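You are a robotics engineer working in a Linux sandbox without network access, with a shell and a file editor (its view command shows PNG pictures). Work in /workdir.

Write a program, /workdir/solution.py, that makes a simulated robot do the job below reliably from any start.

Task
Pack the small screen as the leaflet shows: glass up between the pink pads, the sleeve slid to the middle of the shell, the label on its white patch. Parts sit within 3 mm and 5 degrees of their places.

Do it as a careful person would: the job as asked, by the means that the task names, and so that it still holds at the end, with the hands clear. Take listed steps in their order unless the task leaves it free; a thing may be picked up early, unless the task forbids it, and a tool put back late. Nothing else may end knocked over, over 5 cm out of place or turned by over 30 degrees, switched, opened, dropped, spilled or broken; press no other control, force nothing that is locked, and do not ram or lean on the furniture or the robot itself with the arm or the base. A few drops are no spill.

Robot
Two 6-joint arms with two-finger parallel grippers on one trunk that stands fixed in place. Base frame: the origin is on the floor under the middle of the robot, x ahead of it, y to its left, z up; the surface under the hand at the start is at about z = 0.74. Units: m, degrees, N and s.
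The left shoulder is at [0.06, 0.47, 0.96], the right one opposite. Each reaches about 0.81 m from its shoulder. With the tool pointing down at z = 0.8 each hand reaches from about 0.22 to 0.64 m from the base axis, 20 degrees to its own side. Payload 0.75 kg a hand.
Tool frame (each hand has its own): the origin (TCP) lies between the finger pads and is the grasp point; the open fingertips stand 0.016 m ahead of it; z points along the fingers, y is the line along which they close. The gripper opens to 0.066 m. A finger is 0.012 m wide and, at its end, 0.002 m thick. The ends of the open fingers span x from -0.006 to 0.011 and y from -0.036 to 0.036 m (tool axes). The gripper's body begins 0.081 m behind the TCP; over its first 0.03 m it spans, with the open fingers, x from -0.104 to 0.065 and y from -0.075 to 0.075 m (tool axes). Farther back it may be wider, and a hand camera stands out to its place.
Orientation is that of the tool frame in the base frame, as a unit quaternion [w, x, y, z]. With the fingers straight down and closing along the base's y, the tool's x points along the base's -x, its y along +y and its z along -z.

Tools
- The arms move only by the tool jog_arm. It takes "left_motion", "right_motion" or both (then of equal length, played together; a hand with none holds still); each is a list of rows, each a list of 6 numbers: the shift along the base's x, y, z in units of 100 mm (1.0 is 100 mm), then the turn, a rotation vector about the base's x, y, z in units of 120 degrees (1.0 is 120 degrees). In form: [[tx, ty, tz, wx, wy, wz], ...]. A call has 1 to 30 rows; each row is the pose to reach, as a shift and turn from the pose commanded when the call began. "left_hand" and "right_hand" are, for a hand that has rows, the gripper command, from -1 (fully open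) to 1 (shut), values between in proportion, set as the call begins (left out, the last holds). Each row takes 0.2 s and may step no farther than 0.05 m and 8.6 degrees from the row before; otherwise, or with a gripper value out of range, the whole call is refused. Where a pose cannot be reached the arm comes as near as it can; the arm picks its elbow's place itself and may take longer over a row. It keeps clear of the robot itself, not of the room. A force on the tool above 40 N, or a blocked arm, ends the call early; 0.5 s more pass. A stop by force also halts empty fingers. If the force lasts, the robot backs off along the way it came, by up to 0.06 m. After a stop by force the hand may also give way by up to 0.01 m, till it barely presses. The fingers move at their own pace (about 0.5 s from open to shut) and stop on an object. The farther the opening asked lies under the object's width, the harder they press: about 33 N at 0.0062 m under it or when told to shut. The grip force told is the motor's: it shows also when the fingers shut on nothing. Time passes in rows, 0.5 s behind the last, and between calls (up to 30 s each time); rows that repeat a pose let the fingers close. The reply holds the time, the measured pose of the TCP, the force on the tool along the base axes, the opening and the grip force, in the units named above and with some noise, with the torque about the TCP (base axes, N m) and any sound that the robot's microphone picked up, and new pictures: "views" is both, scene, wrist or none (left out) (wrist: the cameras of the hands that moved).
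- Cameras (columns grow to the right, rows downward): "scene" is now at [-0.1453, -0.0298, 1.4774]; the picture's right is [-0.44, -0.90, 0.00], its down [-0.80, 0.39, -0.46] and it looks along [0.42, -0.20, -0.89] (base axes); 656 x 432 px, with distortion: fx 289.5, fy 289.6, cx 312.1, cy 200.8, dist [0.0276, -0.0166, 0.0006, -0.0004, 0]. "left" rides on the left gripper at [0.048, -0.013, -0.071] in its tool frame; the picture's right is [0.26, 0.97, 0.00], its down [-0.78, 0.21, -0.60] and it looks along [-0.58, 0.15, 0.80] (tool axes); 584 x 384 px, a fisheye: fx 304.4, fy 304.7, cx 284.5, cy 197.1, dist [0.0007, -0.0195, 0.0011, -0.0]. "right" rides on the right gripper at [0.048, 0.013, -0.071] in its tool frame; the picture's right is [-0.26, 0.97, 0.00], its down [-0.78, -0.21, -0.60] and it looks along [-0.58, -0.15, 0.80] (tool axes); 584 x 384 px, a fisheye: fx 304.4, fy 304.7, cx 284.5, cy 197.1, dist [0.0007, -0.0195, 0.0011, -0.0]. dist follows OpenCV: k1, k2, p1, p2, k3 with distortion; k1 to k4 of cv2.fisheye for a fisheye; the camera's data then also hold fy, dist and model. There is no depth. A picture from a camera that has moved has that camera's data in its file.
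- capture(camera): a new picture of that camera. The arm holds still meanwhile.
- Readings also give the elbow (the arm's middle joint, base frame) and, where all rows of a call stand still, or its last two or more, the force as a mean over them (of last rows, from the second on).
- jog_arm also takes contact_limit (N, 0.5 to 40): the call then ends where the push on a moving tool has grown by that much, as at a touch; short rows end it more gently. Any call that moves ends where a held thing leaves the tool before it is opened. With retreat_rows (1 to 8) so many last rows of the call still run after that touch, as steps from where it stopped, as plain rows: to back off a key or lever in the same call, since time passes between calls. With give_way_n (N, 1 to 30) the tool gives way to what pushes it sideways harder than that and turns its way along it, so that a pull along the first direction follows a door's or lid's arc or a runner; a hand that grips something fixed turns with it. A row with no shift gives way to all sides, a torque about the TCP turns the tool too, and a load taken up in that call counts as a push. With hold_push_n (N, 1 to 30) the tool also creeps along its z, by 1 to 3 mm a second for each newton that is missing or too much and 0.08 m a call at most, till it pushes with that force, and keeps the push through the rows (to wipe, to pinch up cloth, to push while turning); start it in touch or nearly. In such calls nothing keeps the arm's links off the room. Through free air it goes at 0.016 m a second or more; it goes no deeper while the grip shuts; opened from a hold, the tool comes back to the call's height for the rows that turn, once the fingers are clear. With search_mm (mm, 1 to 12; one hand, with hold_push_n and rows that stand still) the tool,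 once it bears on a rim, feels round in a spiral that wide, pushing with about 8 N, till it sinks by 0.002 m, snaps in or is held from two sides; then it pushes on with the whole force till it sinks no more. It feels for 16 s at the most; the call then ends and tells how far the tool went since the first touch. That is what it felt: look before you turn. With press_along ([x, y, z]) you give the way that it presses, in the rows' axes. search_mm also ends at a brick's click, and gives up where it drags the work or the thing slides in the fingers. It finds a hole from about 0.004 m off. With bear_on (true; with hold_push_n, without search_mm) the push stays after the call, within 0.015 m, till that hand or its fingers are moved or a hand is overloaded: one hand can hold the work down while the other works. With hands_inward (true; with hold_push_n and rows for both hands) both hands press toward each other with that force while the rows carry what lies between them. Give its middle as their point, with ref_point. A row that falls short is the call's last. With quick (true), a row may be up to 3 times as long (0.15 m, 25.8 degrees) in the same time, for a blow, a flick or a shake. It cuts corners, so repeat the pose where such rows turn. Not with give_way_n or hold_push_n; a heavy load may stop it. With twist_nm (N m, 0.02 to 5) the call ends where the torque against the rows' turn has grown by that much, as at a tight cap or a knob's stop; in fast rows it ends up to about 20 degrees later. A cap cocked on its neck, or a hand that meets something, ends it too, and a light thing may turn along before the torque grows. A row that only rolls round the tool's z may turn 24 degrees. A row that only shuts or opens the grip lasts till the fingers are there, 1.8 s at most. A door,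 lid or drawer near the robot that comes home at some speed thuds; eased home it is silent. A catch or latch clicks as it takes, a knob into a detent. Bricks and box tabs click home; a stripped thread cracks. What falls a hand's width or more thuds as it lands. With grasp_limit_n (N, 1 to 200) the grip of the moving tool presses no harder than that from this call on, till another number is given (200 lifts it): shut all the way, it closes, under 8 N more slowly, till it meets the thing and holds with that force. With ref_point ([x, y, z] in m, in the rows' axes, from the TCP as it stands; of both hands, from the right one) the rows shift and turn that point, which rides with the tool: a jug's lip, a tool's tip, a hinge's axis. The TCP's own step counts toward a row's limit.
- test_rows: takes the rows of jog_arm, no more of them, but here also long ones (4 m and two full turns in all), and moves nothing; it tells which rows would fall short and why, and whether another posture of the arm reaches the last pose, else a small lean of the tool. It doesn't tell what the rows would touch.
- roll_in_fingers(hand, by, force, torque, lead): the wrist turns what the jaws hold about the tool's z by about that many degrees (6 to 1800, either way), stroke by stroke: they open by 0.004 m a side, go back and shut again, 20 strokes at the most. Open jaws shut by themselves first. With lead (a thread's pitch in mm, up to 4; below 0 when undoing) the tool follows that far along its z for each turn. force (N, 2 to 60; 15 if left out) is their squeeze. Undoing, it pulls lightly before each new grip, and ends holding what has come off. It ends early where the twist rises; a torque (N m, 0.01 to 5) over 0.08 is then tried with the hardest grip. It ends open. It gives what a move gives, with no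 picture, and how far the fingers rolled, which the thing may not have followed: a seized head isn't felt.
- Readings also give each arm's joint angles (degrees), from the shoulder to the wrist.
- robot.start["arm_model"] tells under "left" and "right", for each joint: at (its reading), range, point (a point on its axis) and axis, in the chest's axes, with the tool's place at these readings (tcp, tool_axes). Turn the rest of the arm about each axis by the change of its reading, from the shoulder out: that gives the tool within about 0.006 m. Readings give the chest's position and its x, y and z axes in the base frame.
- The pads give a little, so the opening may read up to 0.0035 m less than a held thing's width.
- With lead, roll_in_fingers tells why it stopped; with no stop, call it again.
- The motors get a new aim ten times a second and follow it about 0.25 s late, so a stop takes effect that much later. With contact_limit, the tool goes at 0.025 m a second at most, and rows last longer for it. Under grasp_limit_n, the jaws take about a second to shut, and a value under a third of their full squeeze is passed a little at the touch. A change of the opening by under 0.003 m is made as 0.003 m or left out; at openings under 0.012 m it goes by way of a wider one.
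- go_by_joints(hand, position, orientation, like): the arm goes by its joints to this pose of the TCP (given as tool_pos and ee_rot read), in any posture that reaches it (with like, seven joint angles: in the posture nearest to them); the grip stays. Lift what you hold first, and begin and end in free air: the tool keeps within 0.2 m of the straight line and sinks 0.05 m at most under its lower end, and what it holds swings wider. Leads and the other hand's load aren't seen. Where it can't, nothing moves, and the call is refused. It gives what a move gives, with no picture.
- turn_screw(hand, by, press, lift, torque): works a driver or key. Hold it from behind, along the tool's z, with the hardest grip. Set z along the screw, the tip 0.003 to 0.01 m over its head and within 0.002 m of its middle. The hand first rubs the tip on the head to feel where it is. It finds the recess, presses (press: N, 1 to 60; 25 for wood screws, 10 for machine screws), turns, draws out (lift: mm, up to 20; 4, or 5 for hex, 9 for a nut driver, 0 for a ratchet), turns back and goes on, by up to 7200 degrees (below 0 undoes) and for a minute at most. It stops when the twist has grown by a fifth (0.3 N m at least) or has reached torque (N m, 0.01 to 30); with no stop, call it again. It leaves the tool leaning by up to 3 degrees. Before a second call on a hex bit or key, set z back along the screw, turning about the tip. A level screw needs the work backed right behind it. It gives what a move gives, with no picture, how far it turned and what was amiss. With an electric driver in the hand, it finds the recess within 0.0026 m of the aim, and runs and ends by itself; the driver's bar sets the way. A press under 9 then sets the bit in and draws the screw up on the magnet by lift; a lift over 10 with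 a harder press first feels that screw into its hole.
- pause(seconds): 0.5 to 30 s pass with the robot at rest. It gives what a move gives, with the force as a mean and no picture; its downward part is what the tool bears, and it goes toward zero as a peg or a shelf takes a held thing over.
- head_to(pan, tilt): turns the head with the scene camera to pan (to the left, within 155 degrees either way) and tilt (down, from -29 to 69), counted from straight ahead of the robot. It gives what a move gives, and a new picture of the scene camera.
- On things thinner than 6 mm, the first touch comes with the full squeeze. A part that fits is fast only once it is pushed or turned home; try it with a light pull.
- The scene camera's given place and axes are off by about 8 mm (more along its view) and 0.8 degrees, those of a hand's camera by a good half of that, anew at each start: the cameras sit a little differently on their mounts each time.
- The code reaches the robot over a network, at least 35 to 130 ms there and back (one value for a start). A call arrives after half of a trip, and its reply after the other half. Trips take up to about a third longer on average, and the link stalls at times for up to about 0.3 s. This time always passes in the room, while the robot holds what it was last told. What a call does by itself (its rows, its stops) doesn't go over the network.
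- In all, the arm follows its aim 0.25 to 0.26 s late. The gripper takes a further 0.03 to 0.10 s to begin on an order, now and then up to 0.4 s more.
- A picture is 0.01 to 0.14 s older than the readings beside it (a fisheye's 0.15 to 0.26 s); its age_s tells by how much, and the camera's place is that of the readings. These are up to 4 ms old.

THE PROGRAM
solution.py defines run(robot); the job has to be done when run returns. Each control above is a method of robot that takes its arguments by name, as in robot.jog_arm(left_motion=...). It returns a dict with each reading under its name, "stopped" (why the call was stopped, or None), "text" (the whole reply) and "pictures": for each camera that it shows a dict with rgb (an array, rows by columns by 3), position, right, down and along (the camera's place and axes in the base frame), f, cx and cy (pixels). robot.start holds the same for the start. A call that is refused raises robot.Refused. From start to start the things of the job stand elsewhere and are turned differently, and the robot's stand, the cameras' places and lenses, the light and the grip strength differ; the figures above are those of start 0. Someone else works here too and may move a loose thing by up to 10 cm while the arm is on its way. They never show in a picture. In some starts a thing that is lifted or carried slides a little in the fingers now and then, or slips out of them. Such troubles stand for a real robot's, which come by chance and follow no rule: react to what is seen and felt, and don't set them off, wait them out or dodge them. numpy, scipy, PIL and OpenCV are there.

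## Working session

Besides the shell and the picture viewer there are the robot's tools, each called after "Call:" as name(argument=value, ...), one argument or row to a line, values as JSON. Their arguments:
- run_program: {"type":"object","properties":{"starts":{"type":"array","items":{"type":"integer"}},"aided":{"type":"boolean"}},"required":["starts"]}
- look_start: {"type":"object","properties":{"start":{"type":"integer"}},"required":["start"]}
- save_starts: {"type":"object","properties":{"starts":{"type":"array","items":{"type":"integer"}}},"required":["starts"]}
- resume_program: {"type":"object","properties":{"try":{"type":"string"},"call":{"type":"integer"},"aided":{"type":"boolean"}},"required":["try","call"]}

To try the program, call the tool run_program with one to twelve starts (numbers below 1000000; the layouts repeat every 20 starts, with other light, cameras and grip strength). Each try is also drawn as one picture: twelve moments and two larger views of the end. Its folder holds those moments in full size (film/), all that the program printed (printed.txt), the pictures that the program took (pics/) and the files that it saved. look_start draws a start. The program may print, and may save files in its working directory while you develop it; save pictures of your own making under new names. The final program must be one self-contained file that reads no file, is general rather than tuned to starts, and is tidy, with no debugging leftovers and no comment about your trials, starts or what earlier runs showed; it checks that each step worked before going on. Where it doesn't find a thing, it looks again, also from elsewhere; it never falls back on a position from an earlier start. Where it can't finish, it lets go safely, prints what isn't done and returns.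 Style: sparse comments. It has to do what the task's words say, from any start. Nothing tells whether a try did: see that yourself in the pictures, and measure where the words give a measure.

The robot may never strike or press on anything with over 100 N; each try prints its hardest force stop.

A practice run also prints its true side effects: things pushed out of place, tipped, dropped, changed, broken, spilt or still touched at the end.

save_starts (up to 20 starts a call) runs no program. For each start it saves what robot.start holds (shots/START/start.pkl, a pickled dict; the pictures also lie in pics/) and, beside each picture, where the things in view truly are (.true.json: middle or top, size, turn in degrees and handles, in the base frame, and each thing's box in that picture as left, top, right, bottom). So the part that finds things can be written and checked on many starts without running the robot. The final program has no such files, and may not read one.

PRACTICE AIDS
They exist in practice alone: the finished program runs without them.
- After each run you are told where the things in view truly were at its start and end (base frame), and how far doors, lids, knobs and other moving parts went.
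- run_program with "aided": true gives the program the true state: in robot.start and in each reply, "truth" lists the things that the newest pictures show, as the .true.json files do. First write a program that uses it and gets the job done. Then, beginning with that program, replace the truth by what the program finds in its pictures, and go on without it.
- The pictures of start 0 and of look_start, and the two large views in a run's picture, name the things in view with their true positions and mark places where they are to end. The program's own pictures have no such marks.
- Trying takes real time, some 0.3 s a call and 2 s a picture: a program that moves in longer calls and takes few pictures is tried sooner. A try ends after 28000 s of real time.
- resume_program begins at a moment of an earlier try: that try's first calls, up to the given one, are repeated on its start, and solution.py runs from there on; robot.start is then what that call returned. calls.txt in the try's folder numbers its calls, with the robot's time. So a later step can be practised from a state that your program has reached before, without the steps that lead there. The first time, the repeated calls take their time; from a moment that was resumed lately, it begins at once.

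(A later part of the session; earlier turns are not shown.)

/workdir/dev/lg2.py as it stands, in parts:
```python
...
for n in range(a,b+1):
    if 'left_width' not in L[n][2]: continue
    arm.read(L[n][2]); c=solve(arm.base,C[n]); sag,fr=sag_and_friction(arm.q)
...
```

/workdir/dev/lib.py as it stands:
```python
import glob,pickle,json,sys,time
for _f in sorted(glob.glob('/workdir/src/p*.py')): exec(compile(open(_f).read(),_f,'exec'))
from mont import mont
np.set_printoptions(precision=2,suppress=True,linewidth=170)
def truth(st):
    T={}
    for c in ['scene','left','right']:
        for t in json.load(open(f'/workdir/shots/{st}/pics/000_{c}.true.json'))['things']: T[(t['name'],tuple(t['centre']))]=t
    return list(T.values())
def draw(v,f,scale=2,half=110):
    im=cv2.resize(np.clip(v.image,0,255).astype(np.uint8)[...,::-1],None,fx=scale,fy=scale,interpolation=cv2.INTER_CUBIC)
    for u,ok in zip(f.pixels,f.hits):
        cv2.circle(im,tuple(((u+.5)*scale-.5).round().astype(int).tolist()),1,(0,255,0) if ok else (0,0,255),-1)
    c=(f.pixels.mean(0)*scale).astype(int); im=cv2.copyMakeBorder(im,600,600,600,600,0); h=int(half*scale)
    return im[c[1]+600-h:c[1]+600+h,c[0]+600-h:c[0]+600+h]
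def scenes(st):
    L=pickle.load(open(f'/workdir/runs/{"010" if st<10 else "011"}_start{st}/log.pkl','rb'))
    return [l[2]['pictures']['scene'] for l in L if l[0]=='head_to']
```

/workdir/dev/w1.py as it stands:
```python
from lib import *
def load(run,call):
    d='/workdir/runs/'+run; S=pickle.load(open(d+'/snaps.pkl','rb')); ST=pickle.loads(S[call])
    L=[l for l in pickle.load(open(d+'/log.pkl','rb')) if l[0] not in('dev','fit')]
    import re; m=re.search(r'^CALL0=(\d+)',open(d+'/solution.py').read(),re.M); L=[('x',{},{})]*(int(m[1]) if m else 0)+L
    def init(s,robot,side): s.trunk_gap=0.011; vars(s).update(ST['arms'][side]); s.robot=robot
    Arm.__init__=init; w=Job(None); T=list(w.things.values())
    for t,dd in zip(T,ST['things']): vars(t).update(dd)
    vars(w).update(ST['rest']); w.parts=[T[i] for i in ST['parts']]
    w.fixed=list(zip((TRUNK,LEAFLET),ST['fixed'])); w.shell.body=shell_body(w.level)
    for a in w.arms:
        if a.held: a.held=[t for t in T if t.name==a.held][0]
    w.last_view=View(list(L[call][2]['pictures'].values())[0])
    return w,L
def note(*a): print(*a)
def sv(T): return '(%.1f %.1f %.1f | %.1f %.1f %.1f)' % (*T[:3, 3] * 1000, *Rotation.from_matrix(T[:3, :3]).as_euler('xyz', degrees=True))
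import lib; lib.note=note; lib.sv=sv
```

```bash
cd /workdir/dev; cat > lg3.py <<'E'
from w1 import *
import sys,re
for run in sys.argv[1:]:
    d='/workdir/runs/'+run
    L=[l for l in pickle.load(open(d+'/log.pkl','rb')) if l[0] not in('dev','fit')]
    R=[l for l in L if 'left_width' in l[2]]
    H=[(a,b) for a,b in zip(R,R[1:]) if b[2]['right_width']<0.002 and a[2]['right_width']<0.002]
    print(run,'force',[round(b[2]['right_grip_force']) for a,b in H][:45])
    still=[np.delete(np.subtract(b[2]['right_joint angles'],a[2]['right_joint angles']),2) for a,b in H if 'right_motion' not in b[1]]
    print('   still, held',len(still),np.round(np.std(still,0),2),'width',sorted({b[2]['right_width'] for a,b in H}))
    still=[np.delete(np.subtract(b[2]['right_joint angles'],a[2]['right_joint angles']),2) for a,b in zip(R,R[1:]) if 'right_motion' not in b[1] and b[2]['right_width']>0.01]
    print('   still, open',len(still),np.round(np.std(still,0),2))
E
python lg3.py 043_start{40,51,41,42,43,45}
```

```text
043_start40 force [5, 5, 6, 5, 6, 6, 6, 6, 5, 5, 6, 6, 5, 6, 5, 5, 5, 6, 6, 5, 5, 6, 5, 6, 5, 6, 5, 6, 6, 5, 6, 6, 6, 6, 6, 6]
   still, held 14 [0.03 0.06 0.12 0.03 0.1  0.03] width [0.0002]
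   still, open 235 [0.03 0.03 0.04 0.02 0.02 0.02]
043_start51 force [32, 31, 31, 32, 31, 31, 31, 31, 31, 31, 31, 32, 31, 32, 31, 32, 31, 31, 31, 32, 31, 31, 31, 31, 31, 31, 32, 31, 32, 31, 32, 31, 32, 31, 32, 32, 32, 31, 31, 32, 31, 31, 32, 31, 31]
   still, held 14 [0.04 0.05 0.05 0.03 0.03 0.  ] width [0.0]
   still, open 475 [0.03 0.03 0.05 0.02 0.02 0.02]
043_start41 force [28, 28, 27, 27, 28, 28, 28, 27, 28, 28, 28, 28, 28, 28, 27, 28, 28, 28, 27, 28, 27, 28, 28, 27, 28, 27, 27, 27, 27, 28, 28, 28, 28, 27, 28, 28, 27, 28]
   still, held 16 [0.02 0.04 0.06 0.02 0.02 0.02] width [0.0]
   still, open 255 [0.03 0.03 0.04 0.01 0.02 0.03]
043_start42 force [32, 31, 31, 31, 32, 31, 32, 31, 32, 32, 32, 31, 32, 31, 31, 32, 32, 31, 31, 31, 31, 32, 32, 32, 32, 31, 31, 31, 32, 32, 31, 31, 31, 31, 31, 32, 32, 31, 32, 32, 31, 31, 31, 31, 32]
   still, held 14 [0.06 0.07 0.06 0.09 0.09 0.09] width [0.0]
   still, open 259 [0.02 0.03 0.04 0.02 0.02 0.02]
043_start43 force [31, 31, 32, 31, 31, 31, 31, 32, 31, 31, 32, 31, 32, 32, 31, 31, 31, 31, 32, 31, 31, 32, 32, 31, 32, 31, 31, 31, 31, 32, 32, 31, 32]
   still, held 14 [0.04 0.05 0.05 0.06 0.03 0.  ] width [0.0]
   still, open 262 [0.02 0.03 0.04 0.02 0.03 0.02]
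043_start45 force [3, 3, 2, 3, 3, 3, 2, 3, 3, 3, 2, 3, 2, 3, 2, 3, 3, 4, 3, 3, 3, 3, 3, 2, 3, 3, 2, 2, 3, 3, 3, 2, 3, 3, 3, 3, 2, 2, 2, 3, 2]
   still, held 15 [0.03 0.05 0.07 0.   0.03 0.04] width [0.0002]
   still, open 283 [0.03 0.03 0.05 0.01 0.02 0.02]
```

```bash
cd /workdir/dev; for a in "043_start42 392 421" "043_start51 644 676" "043_start51 586 618" ; do echo $a; python lg2.py $a right | cut -c1-150 | awk 'NR<24'; done
```

```text
043_start42 392 421
q [ 33.55  51.21  75.89  47.87  81.13 -22.92] fr [  0.28   0.70   0.40   0.11   0.20   0.22]
392 dq [  0.00   0.00   0.00   0.00   0.00   0.00] dcmd [  0.00   0.00   0.00] lead [  0.38  -0.65   0.50   0.27   0.21  -0.12]
393 dq [  0.01  -0.00   0.03   0.01  -0.02  -0.12] dcmd [  0.00  -0.06   0.15] lead [  0.37  -0.71   0.62   0.24   0.23  -0.00]
394 dq [  0.01  -0.18   0.38   0.00  -0.01   0.00] dcmd [  0.00  -0.12   0.18] lead [  0.36  -0.66   0.42   0.24   0.24  -0.00]
395 dq [  0.08   0.02  -0.24  -0.16   0.27   0.06] dcmd [ -0.00   1.23  -0.83] lead [  0.29   0.56  -0.17   0.40  -0.03  -0.07]
396 dq [  0.06  -0.05  -0.11  -0.01  -0.47  -0.13] dcmd [ -0.00   0.07  -0.29] lead [  0.23   0.67  -0.35   0.26   0.44   0.06]
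397 dq [  0.02   0.03  -0.07  -0.29   0.11   0.04] dcmd [ -0.48  -1.31   0.91] lead [ -0.27  -0.66   0.63   0.54   0.14   0.02]
398 dq [ -0.01   0.00  -0.03  -0.01   0.02   0.02] dcmd [ -0.00   1.41  -0.98] lead [ -0.26   0.75  -0.32   0.26   0.11   0.00]
399 dq [  0.00   0.02  -0.07  -0.00  -0.16   0.04] dcmd [  0.00   0.23  -0.04] lead [ -0.26   0.96  -0.29   0.25   0.28  -0.04]
400 dq [ -0.03   0.43  -0.02  -0.01   0.31  -0.02] dcmd [  0.49   0.13   0.72] lead [  0.25   0.67   0.45   0.26  -0.06  -0.02]
401 dq [  0.00   0.02  -0.18  -0.00  -0.06   0.15] dcmd [  0.04  -1.22  -0.85] lead [  0.29  -0.57  -0.22   0.25  -0.00  -0.17]
402 dq [  0.02   0.02  -0.24  -0.09   0.10   0.03] dcmd [  0.04   1.33  -0.18] lead [  0.30   0.74  -0.16   0.34  -0.10  -0.19]
403 dq [  0.03   0.23  -0.15   0.02  -0.07  -0.04] dcmd [ -0.00   0.25  -0.00] lead [  0.27   0.76  -0.02   0.22  -0.03  -0.15]
404 dq [  0.01   0.04   0.02  -0.05  -0.02  -0.02] dcmd [  0.00   0.06   0.46] lead [  0.26   0.78   0.42   0.28  -0.01  -0.13]
405 dq [ -0.01   0.07  -0.02  -0.01  -0.16   0.03] dcmd [  0.00   0.00   0.13] lead [  0.27   0.71   0.57   0.26   0.15  -0.17]
406 dq [  0.05  -0.00   0.01  -0.07   0.26   0.02] dcmd [  0.02  -1.35   0.26] lead [  0.24  -0.63   0.82   0.32  -0.11  -0.19]
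407 dq [  0.01   0.12  -0.47   0.02  -0.11  -0.10] dcmd [ -0.00   1.42  -1.28] lead [  0.22   0.67   0.02   0.23   0.00  -0.09]
408 dq [  0.00   0.10   0.07  -0.01  -0.21   0.10] dcmd [  0.00   0.10   0.61] lead [  0.22   0.68   0.56   0.24   0.21  -0.19]
409 dq [  0.06   0.09  -0.12  -0.12   0.34  -0.00] dcmd [  0.04  -1.27   0.40] lead [  0.19  -0.68   1.08   0.36  -0.13  -0.18]
410 dq [ -0.00  -0.05   0.10   0.01   0.07  -0.04] dcmd [ -0.43  -0.00   0.22] lead [ -0.24  -0.63   1.20   0.24  -0.19  -0.14]
411 dq [ -0.02  -0.07   0.64  -0.02  -0.27   0.01] dcmd [ -0.03   1.24   0.10] lead [ -0.24   0.67   0.66   0.26   0.07  -0.15]
412 dq [  0.03   0.20  -0.75  -0.09   0.22   0.05] dcmd [ -0.00  -0.00  -1.13] lead [ -0.27   0.48   0.29   0.34  -0.15  -0.21]
413 dq [ -0.04   0.02   0.01   0.94  -0.26   0.01] dcmd [ -0.00   0.00   0.00] lead [ -0.23   0.45   0.28   0.56   0.11  -0.22]
043_start51 644 676
q [ 42.56  25.64 138.31 125.19  42.04 -91.54] fr [  0.28   0.46   0.40   0.11   0.20   0.22]
644 dq [  0.00   0.00   0.00   0.00   0.00   0.00] dcmd [  0.00   0.00   0.00] lead [  0.09  -0.44   1.16   0.40   0.46  -0.54]
645 dq [  0.03   0.02   0.42   0.08   0.02  -0.06] dcmd [ -0.00  -0.16   0.17] lead [  0.05  -0.63   0.91   0.18   0.23  -0.19]
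646 dq [  0.07  -0.06  -0.72  -0.07  -0.12   0.20] dcmd [ -0.29  -0.17  -1.34] lead [ -0.32  -0.73   0.30   0.25   0.35  -0.39]
647 dq [ -0.02  -0.25  -0.01   0.12  -0.03   0.08] dcmd [ -0.07  -0.16   0.40] lead [ -0.37  -0.64   0.70   0.13   0.28  -0.33]
648 dq [ -0.12  -0.15   0.28  -0.01   0.01   0.07] dcmd [ -0.03  -0.00   0.42] lead [ -0.28  -0.50   0.84   0.14   0.25  -0.32]
649 dq [  0.18  -0.05   0.25   0.10  -0.21  -0.13] dcmd [  0.54   0.97   0.21] lead [  0.08   0.51   0.80   0.04   0.46  -0.12]
650 dq [  0.03   0.52  -0.60  -0.36  -0.24   0.14] dcmd [  0.15   0.45  -1.25] lead [  0.21   0.45   0.14   0.40   0.49  -0.26]
651 dq [  0.10   0.09  -0.11  -0.10   0.98   0.26] dcmd [ -0.00   0.00   0.00] lead [  0.11   0.36   0.25   0.35   0.70  -0.52]
652 dq [ -0.19   0.17   0.06   0.13   0.17  -0.15] dcmd [ -0.70   0.24   0.41] lead [ -0.40   0.43   0.60   0.12   0.08  -0.10]
653 dq [ -0.38   0.05   0.22  -0.23  -0.14  -0.07] dcmd [ -0.26   0.17   0.35] lead [ -0.28   0.54   0.72   0.35   0.22  -0.03]
654 dq [  0.04   0.16   0.04   0.05  -0.17   0.12] dcmd [  0.51   0.09   0.13] lead [  0.20   0.48   0.81   0.21   0.39  -0.15]
655 dq [ -0.01   0.06   0.05  -0.49   0.05   0.31] dcmd [  0.04  -0.87   0.09] lead [  0.25  -0.46   0.86   0.69   0.20  -0.46]
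656 dq [  0.01  -0.02   0.09   0.68  -0.06   0.11] dcmd [  0.00   0.00   0.00] lead [  0.24  -0.44   0.77   1.20   0.26  -0.36]
657 dq [  0.02   0.07  -0.56  -0.28  -0.04  -0.13] dcmd [  0.06   1.04  -1.23] lead [  0.28   0.53   0.11   0.53   0.30  -0.12]
658 dq [ -0.01   0.11  -0.03   1.48  -0.00   0.02] dcmd [  0.00  -0.00  -0.00] lead [  0.29   0.42   0.13   0.23   0.25  -0.14]
659 dq [ -0.02  -0.02  -0.02  -0.35  -0.28  -0.32] dcmd [ -0.00   0.00  -0.00] lead [  0.31   0.45   0.15   0.58   0.53  -1.10]
660 dq [  0.44   0.03   0.03   0.39   0.05  -0.36] dcmd [  0.32  -0.82   0.62] lead [  0.18  -0.41   0.74  -0.14   0.20   0.11]
661 dq [  0.15  -0.03   0.67   0.30   0.09  -0.08] dcmd [  0.08  -0.06   0.52] lead [  0.11  -0.45   0.60  -0.44   0.11   0.19]
662 dq [  0.01  -0.01   0.02  -0.39   0.83   0.41] dcmd [ -0.00   0.00  -0.00] lead [  0.10  -0.45   0.58   0.14   0.46  -0.22]
663 dq [ -0.03   0.45  -0.32   0.10   0.07   0.09] dcmd [ -0.64   1.35  -0.96] lead [ -0.50   0.45  -0.06   0.04   0.18  -0.30]
664 dq [  0.01   0.04  -0.10  -0.26  -0.24  -0.59] dcmd [ -0.00   0.00   0.00] lead [ -0.51   0.41   0.05   0.30   0.43  -0.86]
665 dq [ -0.36   0.12  -0.09   0.06  -0.01   0.02] dcmd [ -0.28   0.12   0.45] lead [ -0.43   0.41   0.59   0.19   0.26  -0.27]
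043_start51 586 618
q [ 43.67  -7.17 155.73 -71.61  48.61 -154.40] fr [  0.28   0.37   0.40   0.11   0.20   0.22]
586 dq [  0.00   0.00   0.00   0.00   0.00   0.00] dcmd [  0.00   0.00   0.00] lead [ -0.40  -0.13   0.84  -0.95  -0.56   0.04]
587 dq [  0.46   9.99   1.18 -10.01  -3.41  14.46] dcmd [ -0.45  10.38   1.14] lead [ -1.32   0.25   0.80  -0.96  -0.47   0.38]
588 dq [ -0.08  -0.11   0.08  -0.03  -0.12  -0.06] dcmd [  0.00   0.00   0.00] lead [ -1.24   0.36   0.72  -0.93  -0.35   0.45]
590 dq [ -5.44   6.29  -0.70 -10.53  -2.21   7.58] dcmd [ -5.37   6.27  -1.24] lead [ -1.16   0.36   0.18  -1.21  -0.15   0.68]
591 dq [  0.00   0.01   0.02  -0.14   0.01   0.20] dcmd [  0.00   0.00   0.00] lead [ -1.17   0.34   0.16  -1.07  -0.16   0.49]
593 dq [ -3.30   3.59  -0.85  -5.84  -0.71   3.68] dcmd [ -3.22   3.73  -0.63] lead [ -1.09   0.49   0.38  -1.84   0.00   1.47]
594 dq [ -0.87  -0.14  -0.06   1.05  -0.09  -0.46] dcmd [ -0.65  -0.87   0.20] lead [ -0.87  -0.23   0.64  -1.30   0.09   0.71]
595 dq [  0.04   0.00   0.11  -2.20   0.15   0.26] dcmd [ -0.00  -0.00   0.00] lead [ -0.91  -0.24   0.54  -1.20  -0.07  -0.01]
596 dq [ -0.24   0.57   0.01   0.08   0.05   0.03] dcmd [ -0.05   0.66   0.37] lead [ -0.71  -0.15   0.90  -0.33  -0.12  -0.04]
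597 dq [  0.25  -0.18   0.11   0.73  -0.39  -0.67] dcmd [  1.14  -0.27   0.30] lead [  0.18  -0.23   1.09  -0.98   0.27   0.63]
598 dq [  0.03  -0.12   0.06   1.08  -0.02  -0.58] dcmd [ -0.59  -0.34   0.12] lead [ -0.44  -0.46   1.14  -1.33   0.27   0.83]
599 dq [  0.10  -0.00   0.24  -2.34   0.33   0.15] dcmd [ -0.00  -0.00   0.00] lead [ -0.54  -0.46   0.90  -0.86  -0.08   0.10]
600 dq [  0.05  -0.13   0.01   1.27  -0.01   0.77] dcmd [  0.00   0.00   0.00] lead [ -0.59  -0.33   0.89  -1.52  -0.06   1.16]
601 dq [  0.04  -0.00   0.01   0.04   0.01   0.00] dcmd [  0.00   0.00   0.00] lead [ -0.63  -0.33   0.89  -1.56  -0.07   1.16]
603 dq [ -0.39  -2.40  -0.72   1.74  -0.33  -3.13] dcmd [ -0.72  -2.22  -1.51] lead [ -0.97  -0.14   0.09  -0.76  -0.09   0.43]
604 dq [  0.16   0.01  -0.25   1.29  -0.02  -0.45] dcmd [  0.97   0.14  -0.09] lead [ -0.15  -0.01   0.25  -1.54  -0.07   0.70]
605 dq [  1.40   1.46   0.94  -1.80   0.71   3.65] dcmd [  0.83   1.86   1.65] lead [ -0.73   0.38   0.95  -1.55  -0.06   0.82]
606 dq [  0.18   0.06   0.04   0.27   0.02   0.20] dcmd [  0.73  -0.38  -0.95] lead [ -0.18  -0.06  -0.04  -0.52  -0.08   0.05]
607 dq [  0.64   0.91   0.70  -1.26   0.18   2.47] dcmd [  0.66   1.61   1.73] lead [ -0.16   0.63   0.98  -1.38   0.17   1.10]
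608 dq [  0.03   0.30   0.33   0.71   0.10  -0.21] dcmd [ -0.29   0.21   0.18] lead [ -0.48   0.53   0.84  -0.96   0.07   0.46]
609 dq [  0.04   0.28  -0.12   0.37   0.14   0.08] dcmd [ -0.22   0.11  -1.39] lead [ -0.75   0.36  -0.43  -0.61  -0.07   0.17]
610 dq [ -0.02  -0.00  -0.15  -0.15  -0.13  -0.82] dcmd [ -0.00  -0.00   0.00] lead [ -0.72   0.36  -0.28  -2.23   0.06   0.99]
```

```bash
cd /workdir; ls; wc -l src/*.py; cat build.sh; cat src/p3_arm.py
```

```text
__pycache__
build.sh
dev
pics
runs
shots
solution.py
src
start0
tab.py
v
  204 src/p1_geometry.py
  290 src/p2_vision.py
  234 src/p3_arm.py
  318 src/p4_world.py
  125 src/p5_task.py
  578 src/p6_job.py
 1749 total
#!/bin/bash
# build.sh [extra dev files...]
cd /workdir; cat src/p*.py "$@" > solution.py; python -m py_compile solution.py && wc -l solution.py


# ---------------------------------------------------------------- arms

LINKS = [shift(), shift(0.0595, 0, 0.3), shift(z=0.2), shift(z=0.1), shift(z=0.1047), shift(z=0.095)]
LOWEST, HIGHEST = np.array([[-150, -100, 30, -130, 12, -170], [150, 67, 170, 130, 122, 170]])
SIGNS = {"left": np.array([-1, 1, 1, -1, 1, -1]), "right": np.ones(6)}
DOWN = turn("y", 180)
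# An arm's errors: joint offsets, height, the tool's seat, and a rest that changes with posture.
ERRORS = np.r_[2, 0.8, 0.8, 2.5, 2, 2, 1.5 * MM, [MM] * 3, [0.3 * DEG] * 3, [0.6 * MM] * 3, [0.15 * DEG] * 3]
POSTURAL = slice(13, 19)


def chain(base, q):
    frames = [base]
    for axis, angle, link in zip("zyyzyz", q, LINKS):
        frames.append(frames[-1] @ turn(axis, angle) @ link)
    return frames


def solve(base, T):
    """The joint angles for a tool pose, elbow up; None beyond reach."""
    upper, kink, fore = np.hypot(0.0595, 0.3), np.arctan2(0.0595, 0.3), 0.3
    x, y, z = carry(inv(base) @ T, [0, 0, -0.1997])
    cosine = (x * x + y * y + z * z - upper ** 2 - fore ** 2) / (2 * upper * fore)
    if abs(cosine) > 1:
        return None
    bend = np.arccos(cosine)
    lean = np.arctan2(np.hypot(x, y), z) - np.arctan2(fore * np.sin(bend), upper + fore * cosine)
    q = np.array([np.arctan2(y, x), lean - kink, bend + kink]) / DEG
    R = (turn("z", q[0]) @ turn("y", q[1] + q[2])).T[:3, :3] @ T[:3, :3]
    return np.r_[q, np.array([np.arctan2(R[1, 2], R[0, 2]), np.arccos(R[2, 2]), np.arctan2(R[2, 1], -R[2, 0])]) / DEG]


def sag_and_friction(q):
    """By how many degrees a joint's command has to lead it: always, and in the sense of its motion."""
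    radius = chain(np.eye(4), [0, *q[1:4]])[-1][0, 3]
    return np.array([0, 0.28 - 3.1 * radius, -0.56, 0, 0, 0]), np.array([0.28, 0.19 + radius, 0.4, 0.11, 0.2, 0.22])


def gap_between(A, B):
    """Distance and angle (degrees) between two poses."""
    twist = to_twist(inv(A) @ B)
    return norm(twist[:3]), norm(twist[3:]) / DEG


def is_near(A, B, distance, angle):
    return bool(np.less(gap_between(A, B), (distance, angle)).all())


class Arm:
    """One arm. Its poses are those of the point between the fingertips, where it truly is."""

    def __init__(self, robot, side):
        self.robot, self.side = robot, side
        self.base = shift(*np.add(robot.start["chest position"], robot.start["arm_model"][side]["point"][1]))
        self.errors = np.zeros(len(ERRORS))
        self.read(robot.start)
        self.mount = self.given_mount = inv(self.reading) @ View(robot.start["pictures"][side]).pose
        self.held, self.grip, self.last_look = None, np.eye(4), self.pose
        self.trunk_gap = 11 * MM
        self.anchor()

    def anchor(self):
        """Rows count from the commanded pose, which only an absolute move makes known."""
        self.command = chain(self.base, self.q + sag_and_friction(self.q)[0])[-1]
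        orientation = np.roll(Rotation.from_matrix(self.command[:3, :3]).as_quat(), 1)
        try:
            self.read(self.robot.go_by_joints(hand=self.side, position=self.command[:3, 3].tolist(),
                                              orientation=orientation.tolist()))
        except self.robot.Refused:
            self.command = self.reading

    def read(self, reply):
        side, self.reply = self.side, reply
        q = np.delete(reply[side + "_joint angles"], 2) * SIGNS[side]
        self.reading = chain(self.base, q)[-1]
        self.reading[:3, 3] = reply[side + "_tool_pos"]
        self.q = solve(self.base, self.reading)
        self.width, self.squeeze = reply[side + "_width"], reply[side + "_grip_force"]

    def seat(self, errors):
        return from_twist(errors[7:13]) @ from_twist(errors[POSTURAL]) @ TIP

    def pose_at(self, q, errors=None):
        errors = self.errors if errors is None else errors
        return chain(shift(z=errors[6]) @ self.base, q + errors[:6])[-1] @ self.seat(errors)

    @property
    def pose(self):
        return self.pose_at(self.q)

    @property
    def camera(self):
        return inv(TIP) @ self.mount

    def angles_for(self, T):
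        q = solve(shift(z=self.errors[6]) @ self.base, T @ inv(self.seat(self.errors)))
        return None if q is None else q - self.errors[:6]

    def ease(self, T):
        """The degrees that the joints have to spare at a pose."""
        q = self.angles_for(T)
        return -np.inf if q is None else np.minimum(q - LOWEST, HIGHEST - q).min()

    def picture(self):
        self.read(self.robot.pause(seconds=0.5))
        view = View(self.robot.capture(camera=self.side)["pictures"][self.side])
        view.pose = self.pose @ self.camera
        return view

    def play(self, commands, **options):
        """Sends joint commands as rows of tool poses."""
        poses = [chain(self.base, q)[-1] for q in commands]
        rows = [[*(T - self.command)[:3, 3] * 10, *to_twist(T @ inv(self.command))[3:] / DEG / 120] for T in poses]
        reply = self.robot.jog_arm(**{self.side + "_motion": np.round(rows, 6).tolist()}, **options)
        self.read(reply)
        self.command = poses[-1]
        if reply["stopped"] or "out of reach" in reply["text"]:
            self.trunk_gap += 4 * MM * ("body" in reply["text"])
            self.anchor()
            raise Trouble(f"the {self.side} arm was stopped: {reply['stopped'] or 'out of reach'}")

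    def follow(self, path, **options):
        """Runs through joint angles. A joint that need not move keeps its command."""
        commands, before = [solve(self.base, self.command)], self.q
        for q in path:
            sag, friction = sag_and_friction(q)
            moved = np.abs(q - before) > 0.06
            command = np.where(moved, q + sag + 0.9 * friction * np.sign(q - before), commands[-1])
            distance, angle = gap_between(chain(self.base, commands[-1])[-1], chain(self.base, command)[-1])
            commands += list(np.linspace(commands[-1], command, 2 + int(max(distance / 0.045, angle / 7.5)))[1:])
            before = np.where(moved, q, before)
        for i in range(1, len(commands), 20):
            self.play(commands[i:i + 20], **options)

    def trace(self, poses):
        path = [self.angles_for(T) for T in poses]
        if any(q is None for q in path):
            raise Trouble(f"the {self.side} arm cannot reach")
        self.follow(path + path[-1:])

    def line(self, start, goal, pace):
        """Joint angles along a straight line of the fingertips, or None."""
        a, b = self.angles_for(start), self.angles_for(goal)
        if a is None or b is None:
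            return None
        swing = max(np.abs(b - a).max(), gap_between(start, goal)[1])
        count = int(np.ceil(1.5 * max(gap_between(start, goal)[0] / pace, swing / min(6.5, pace * 400), 0.1)))
        path = []
        for s in np.linspace(0, 1, count + 1)[1:]:
            s = s * s * (3 - 2 * s)
            T = self.pose_at(a + s * (b - a))
            T[:3, 3] = (start + s * (goal - start))[:3, 3]
            path.append(self.angles_for(T))
        return None if any(q is None for q in path) else path

    def go(self, goal, pace=0.02):
        path = self.line(self.pose, goal, pace)
        if path is None:
            raise Trouble(f"the {self.side} arm cannot reach")
        self.follow(path + path[-1:] * 2)

    def relaxed(self):
        """The command that leaves no joint straining against its friction. The wrist has a little play."""
        free, play = self.q + sag_and_friction(self.q)[0], np.repeat((0, 0.25), 3)
        return np.clip(solve(self.base, self.command), free - play, free + play)

    def levers(self, point=(0, 0, 0)):
        """How a point of the hand moves for each degree of the three big joints."""
        return slopes(lambda d: carry(self.pose_at(self.q + np.r_[d, 0, 0, 0]), point), 3)[1]

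    def nudge(self, miss):
        """Moves joints by a little. The wrist goes in jerks, so it rests unless it is asked to move."""
        command, (sag, friction) = solve(self.base, self.command), sag_and_friction(self.q)
        slack = np.maximum(0.75 * friction - np.sign(miss) * (command - self.q - sag), 0)
        command = command + 0.75 * miss + np.sign(miss) * slack
        command[3:] = np.where(miss == 0, self.relaxed(), command)[3:]
        self.play([command] * 2)

    def shove(self, way):
        """Adds a small shift to the command, which the hand follows once friction gives."""
        self.play([solve(self.base, self.command) + np.r_[np.linalg.solve(self.levers(), way), 0, 0, 0]] * 2)

    def glide(self, poses, point):
        """Leads a point of the hand through close poses with the big joints, which wait rather than turn back."""
        places = [carry(T, point) for T in poses]
        for before, place in zip(places, places[1:]):
            step, miss = np.linalg.solve(self.levers(point), np.c_[place - before, place - carry(self.pose, point)]).T
            self.nudge(np.r_[np.where(miss * step > 0, miss, 0), 0, 0, 0])
            note('glide', (place - carry(self.pose, point)) * 1000, sv(inv(WORLD.bed) @ self.pose @ self.grip))

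    def settle(self, goal, within, point=(0, 0, 0), axes=np.eye(3), angles=(0.9, 0.9, 0.25)):
        """Creeps in free air until a point of the hand is in place, within limits (mm) along the axes."""
        limits = np.multiply(within, MM)
        for attempt in range(25):
            wrist = np.r_[(self.angles_for(goal) - self.q)[3:5], to_twist(inv(self.pose) @ goal)[5] / DEG]
            wrist[np.abs(wrist) < np.multiply(angles, 1 if attempt < 8 else 3)] = 0
            off = inv(axes) @ (carry(goal, point) - carry(self.pose, point))
            if wrist.any():
                self.nudge(np.r_[0, 0, 0, wrist])
            elif (np.abs(off) > limits).any():
                miss = np.linalg.solve(self.levers(point), axes @ np.where(np.abs(off) > limits / 2, off, 0))
                self.nudge(np.r_[np.where(np.abs(miss) > 0.025, miss, 0), 0, 0, 0])
            else:
                return

    def sink(self, depth):
        """Commands the fingertips lower by the shoulder alone, which keeps them on a smooth arc."""
        shoulder, (sag, friction), count = np.arange(6) == 1, sag_and_friction(self.q), int(depth / (1.5 * MM)) + 1
        start = np.where(shoulder, np.maximum(solve(self.base, self.command), self.q + sag + 0.7 * friction),
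                         self.relaxed())
        step = shoulder * -depth / self.levers()[2, 1]
        self.play([start + step * min(1, (i + 1) / count) for i in range(min(count + 1, 30))])

    def sink_to(self, height):
        for _ in range(4):
            depth = self.pose[2, 3] - height
            if depth < 0.6 * MM:
                return
            self.sink(max(0.7 * depth, depth - 1.5 * MM))

    def press(self, height, beyond):
        """Comes down on a surface. The soft joints make about a newton of each millimetre beyond it."""
        self.sink(max(self.pose[2, 3] - height, 0) + beyond)

    def open_to(self, width, force=200):
        """Moving fingers shake the joints loose, so these are relieved meanwhile."""
        if min(width, self.width) > OPEN - MM:
            return
        self.play([self.relaxed()] * (3 if force > 20 else 1), grasp_limit_n=force,
                  **{self.side + "_hand": 1 - 2 * width / OPEN})
        if force <= 20:
            self.read(self.robot.pause(seconds=2))
```

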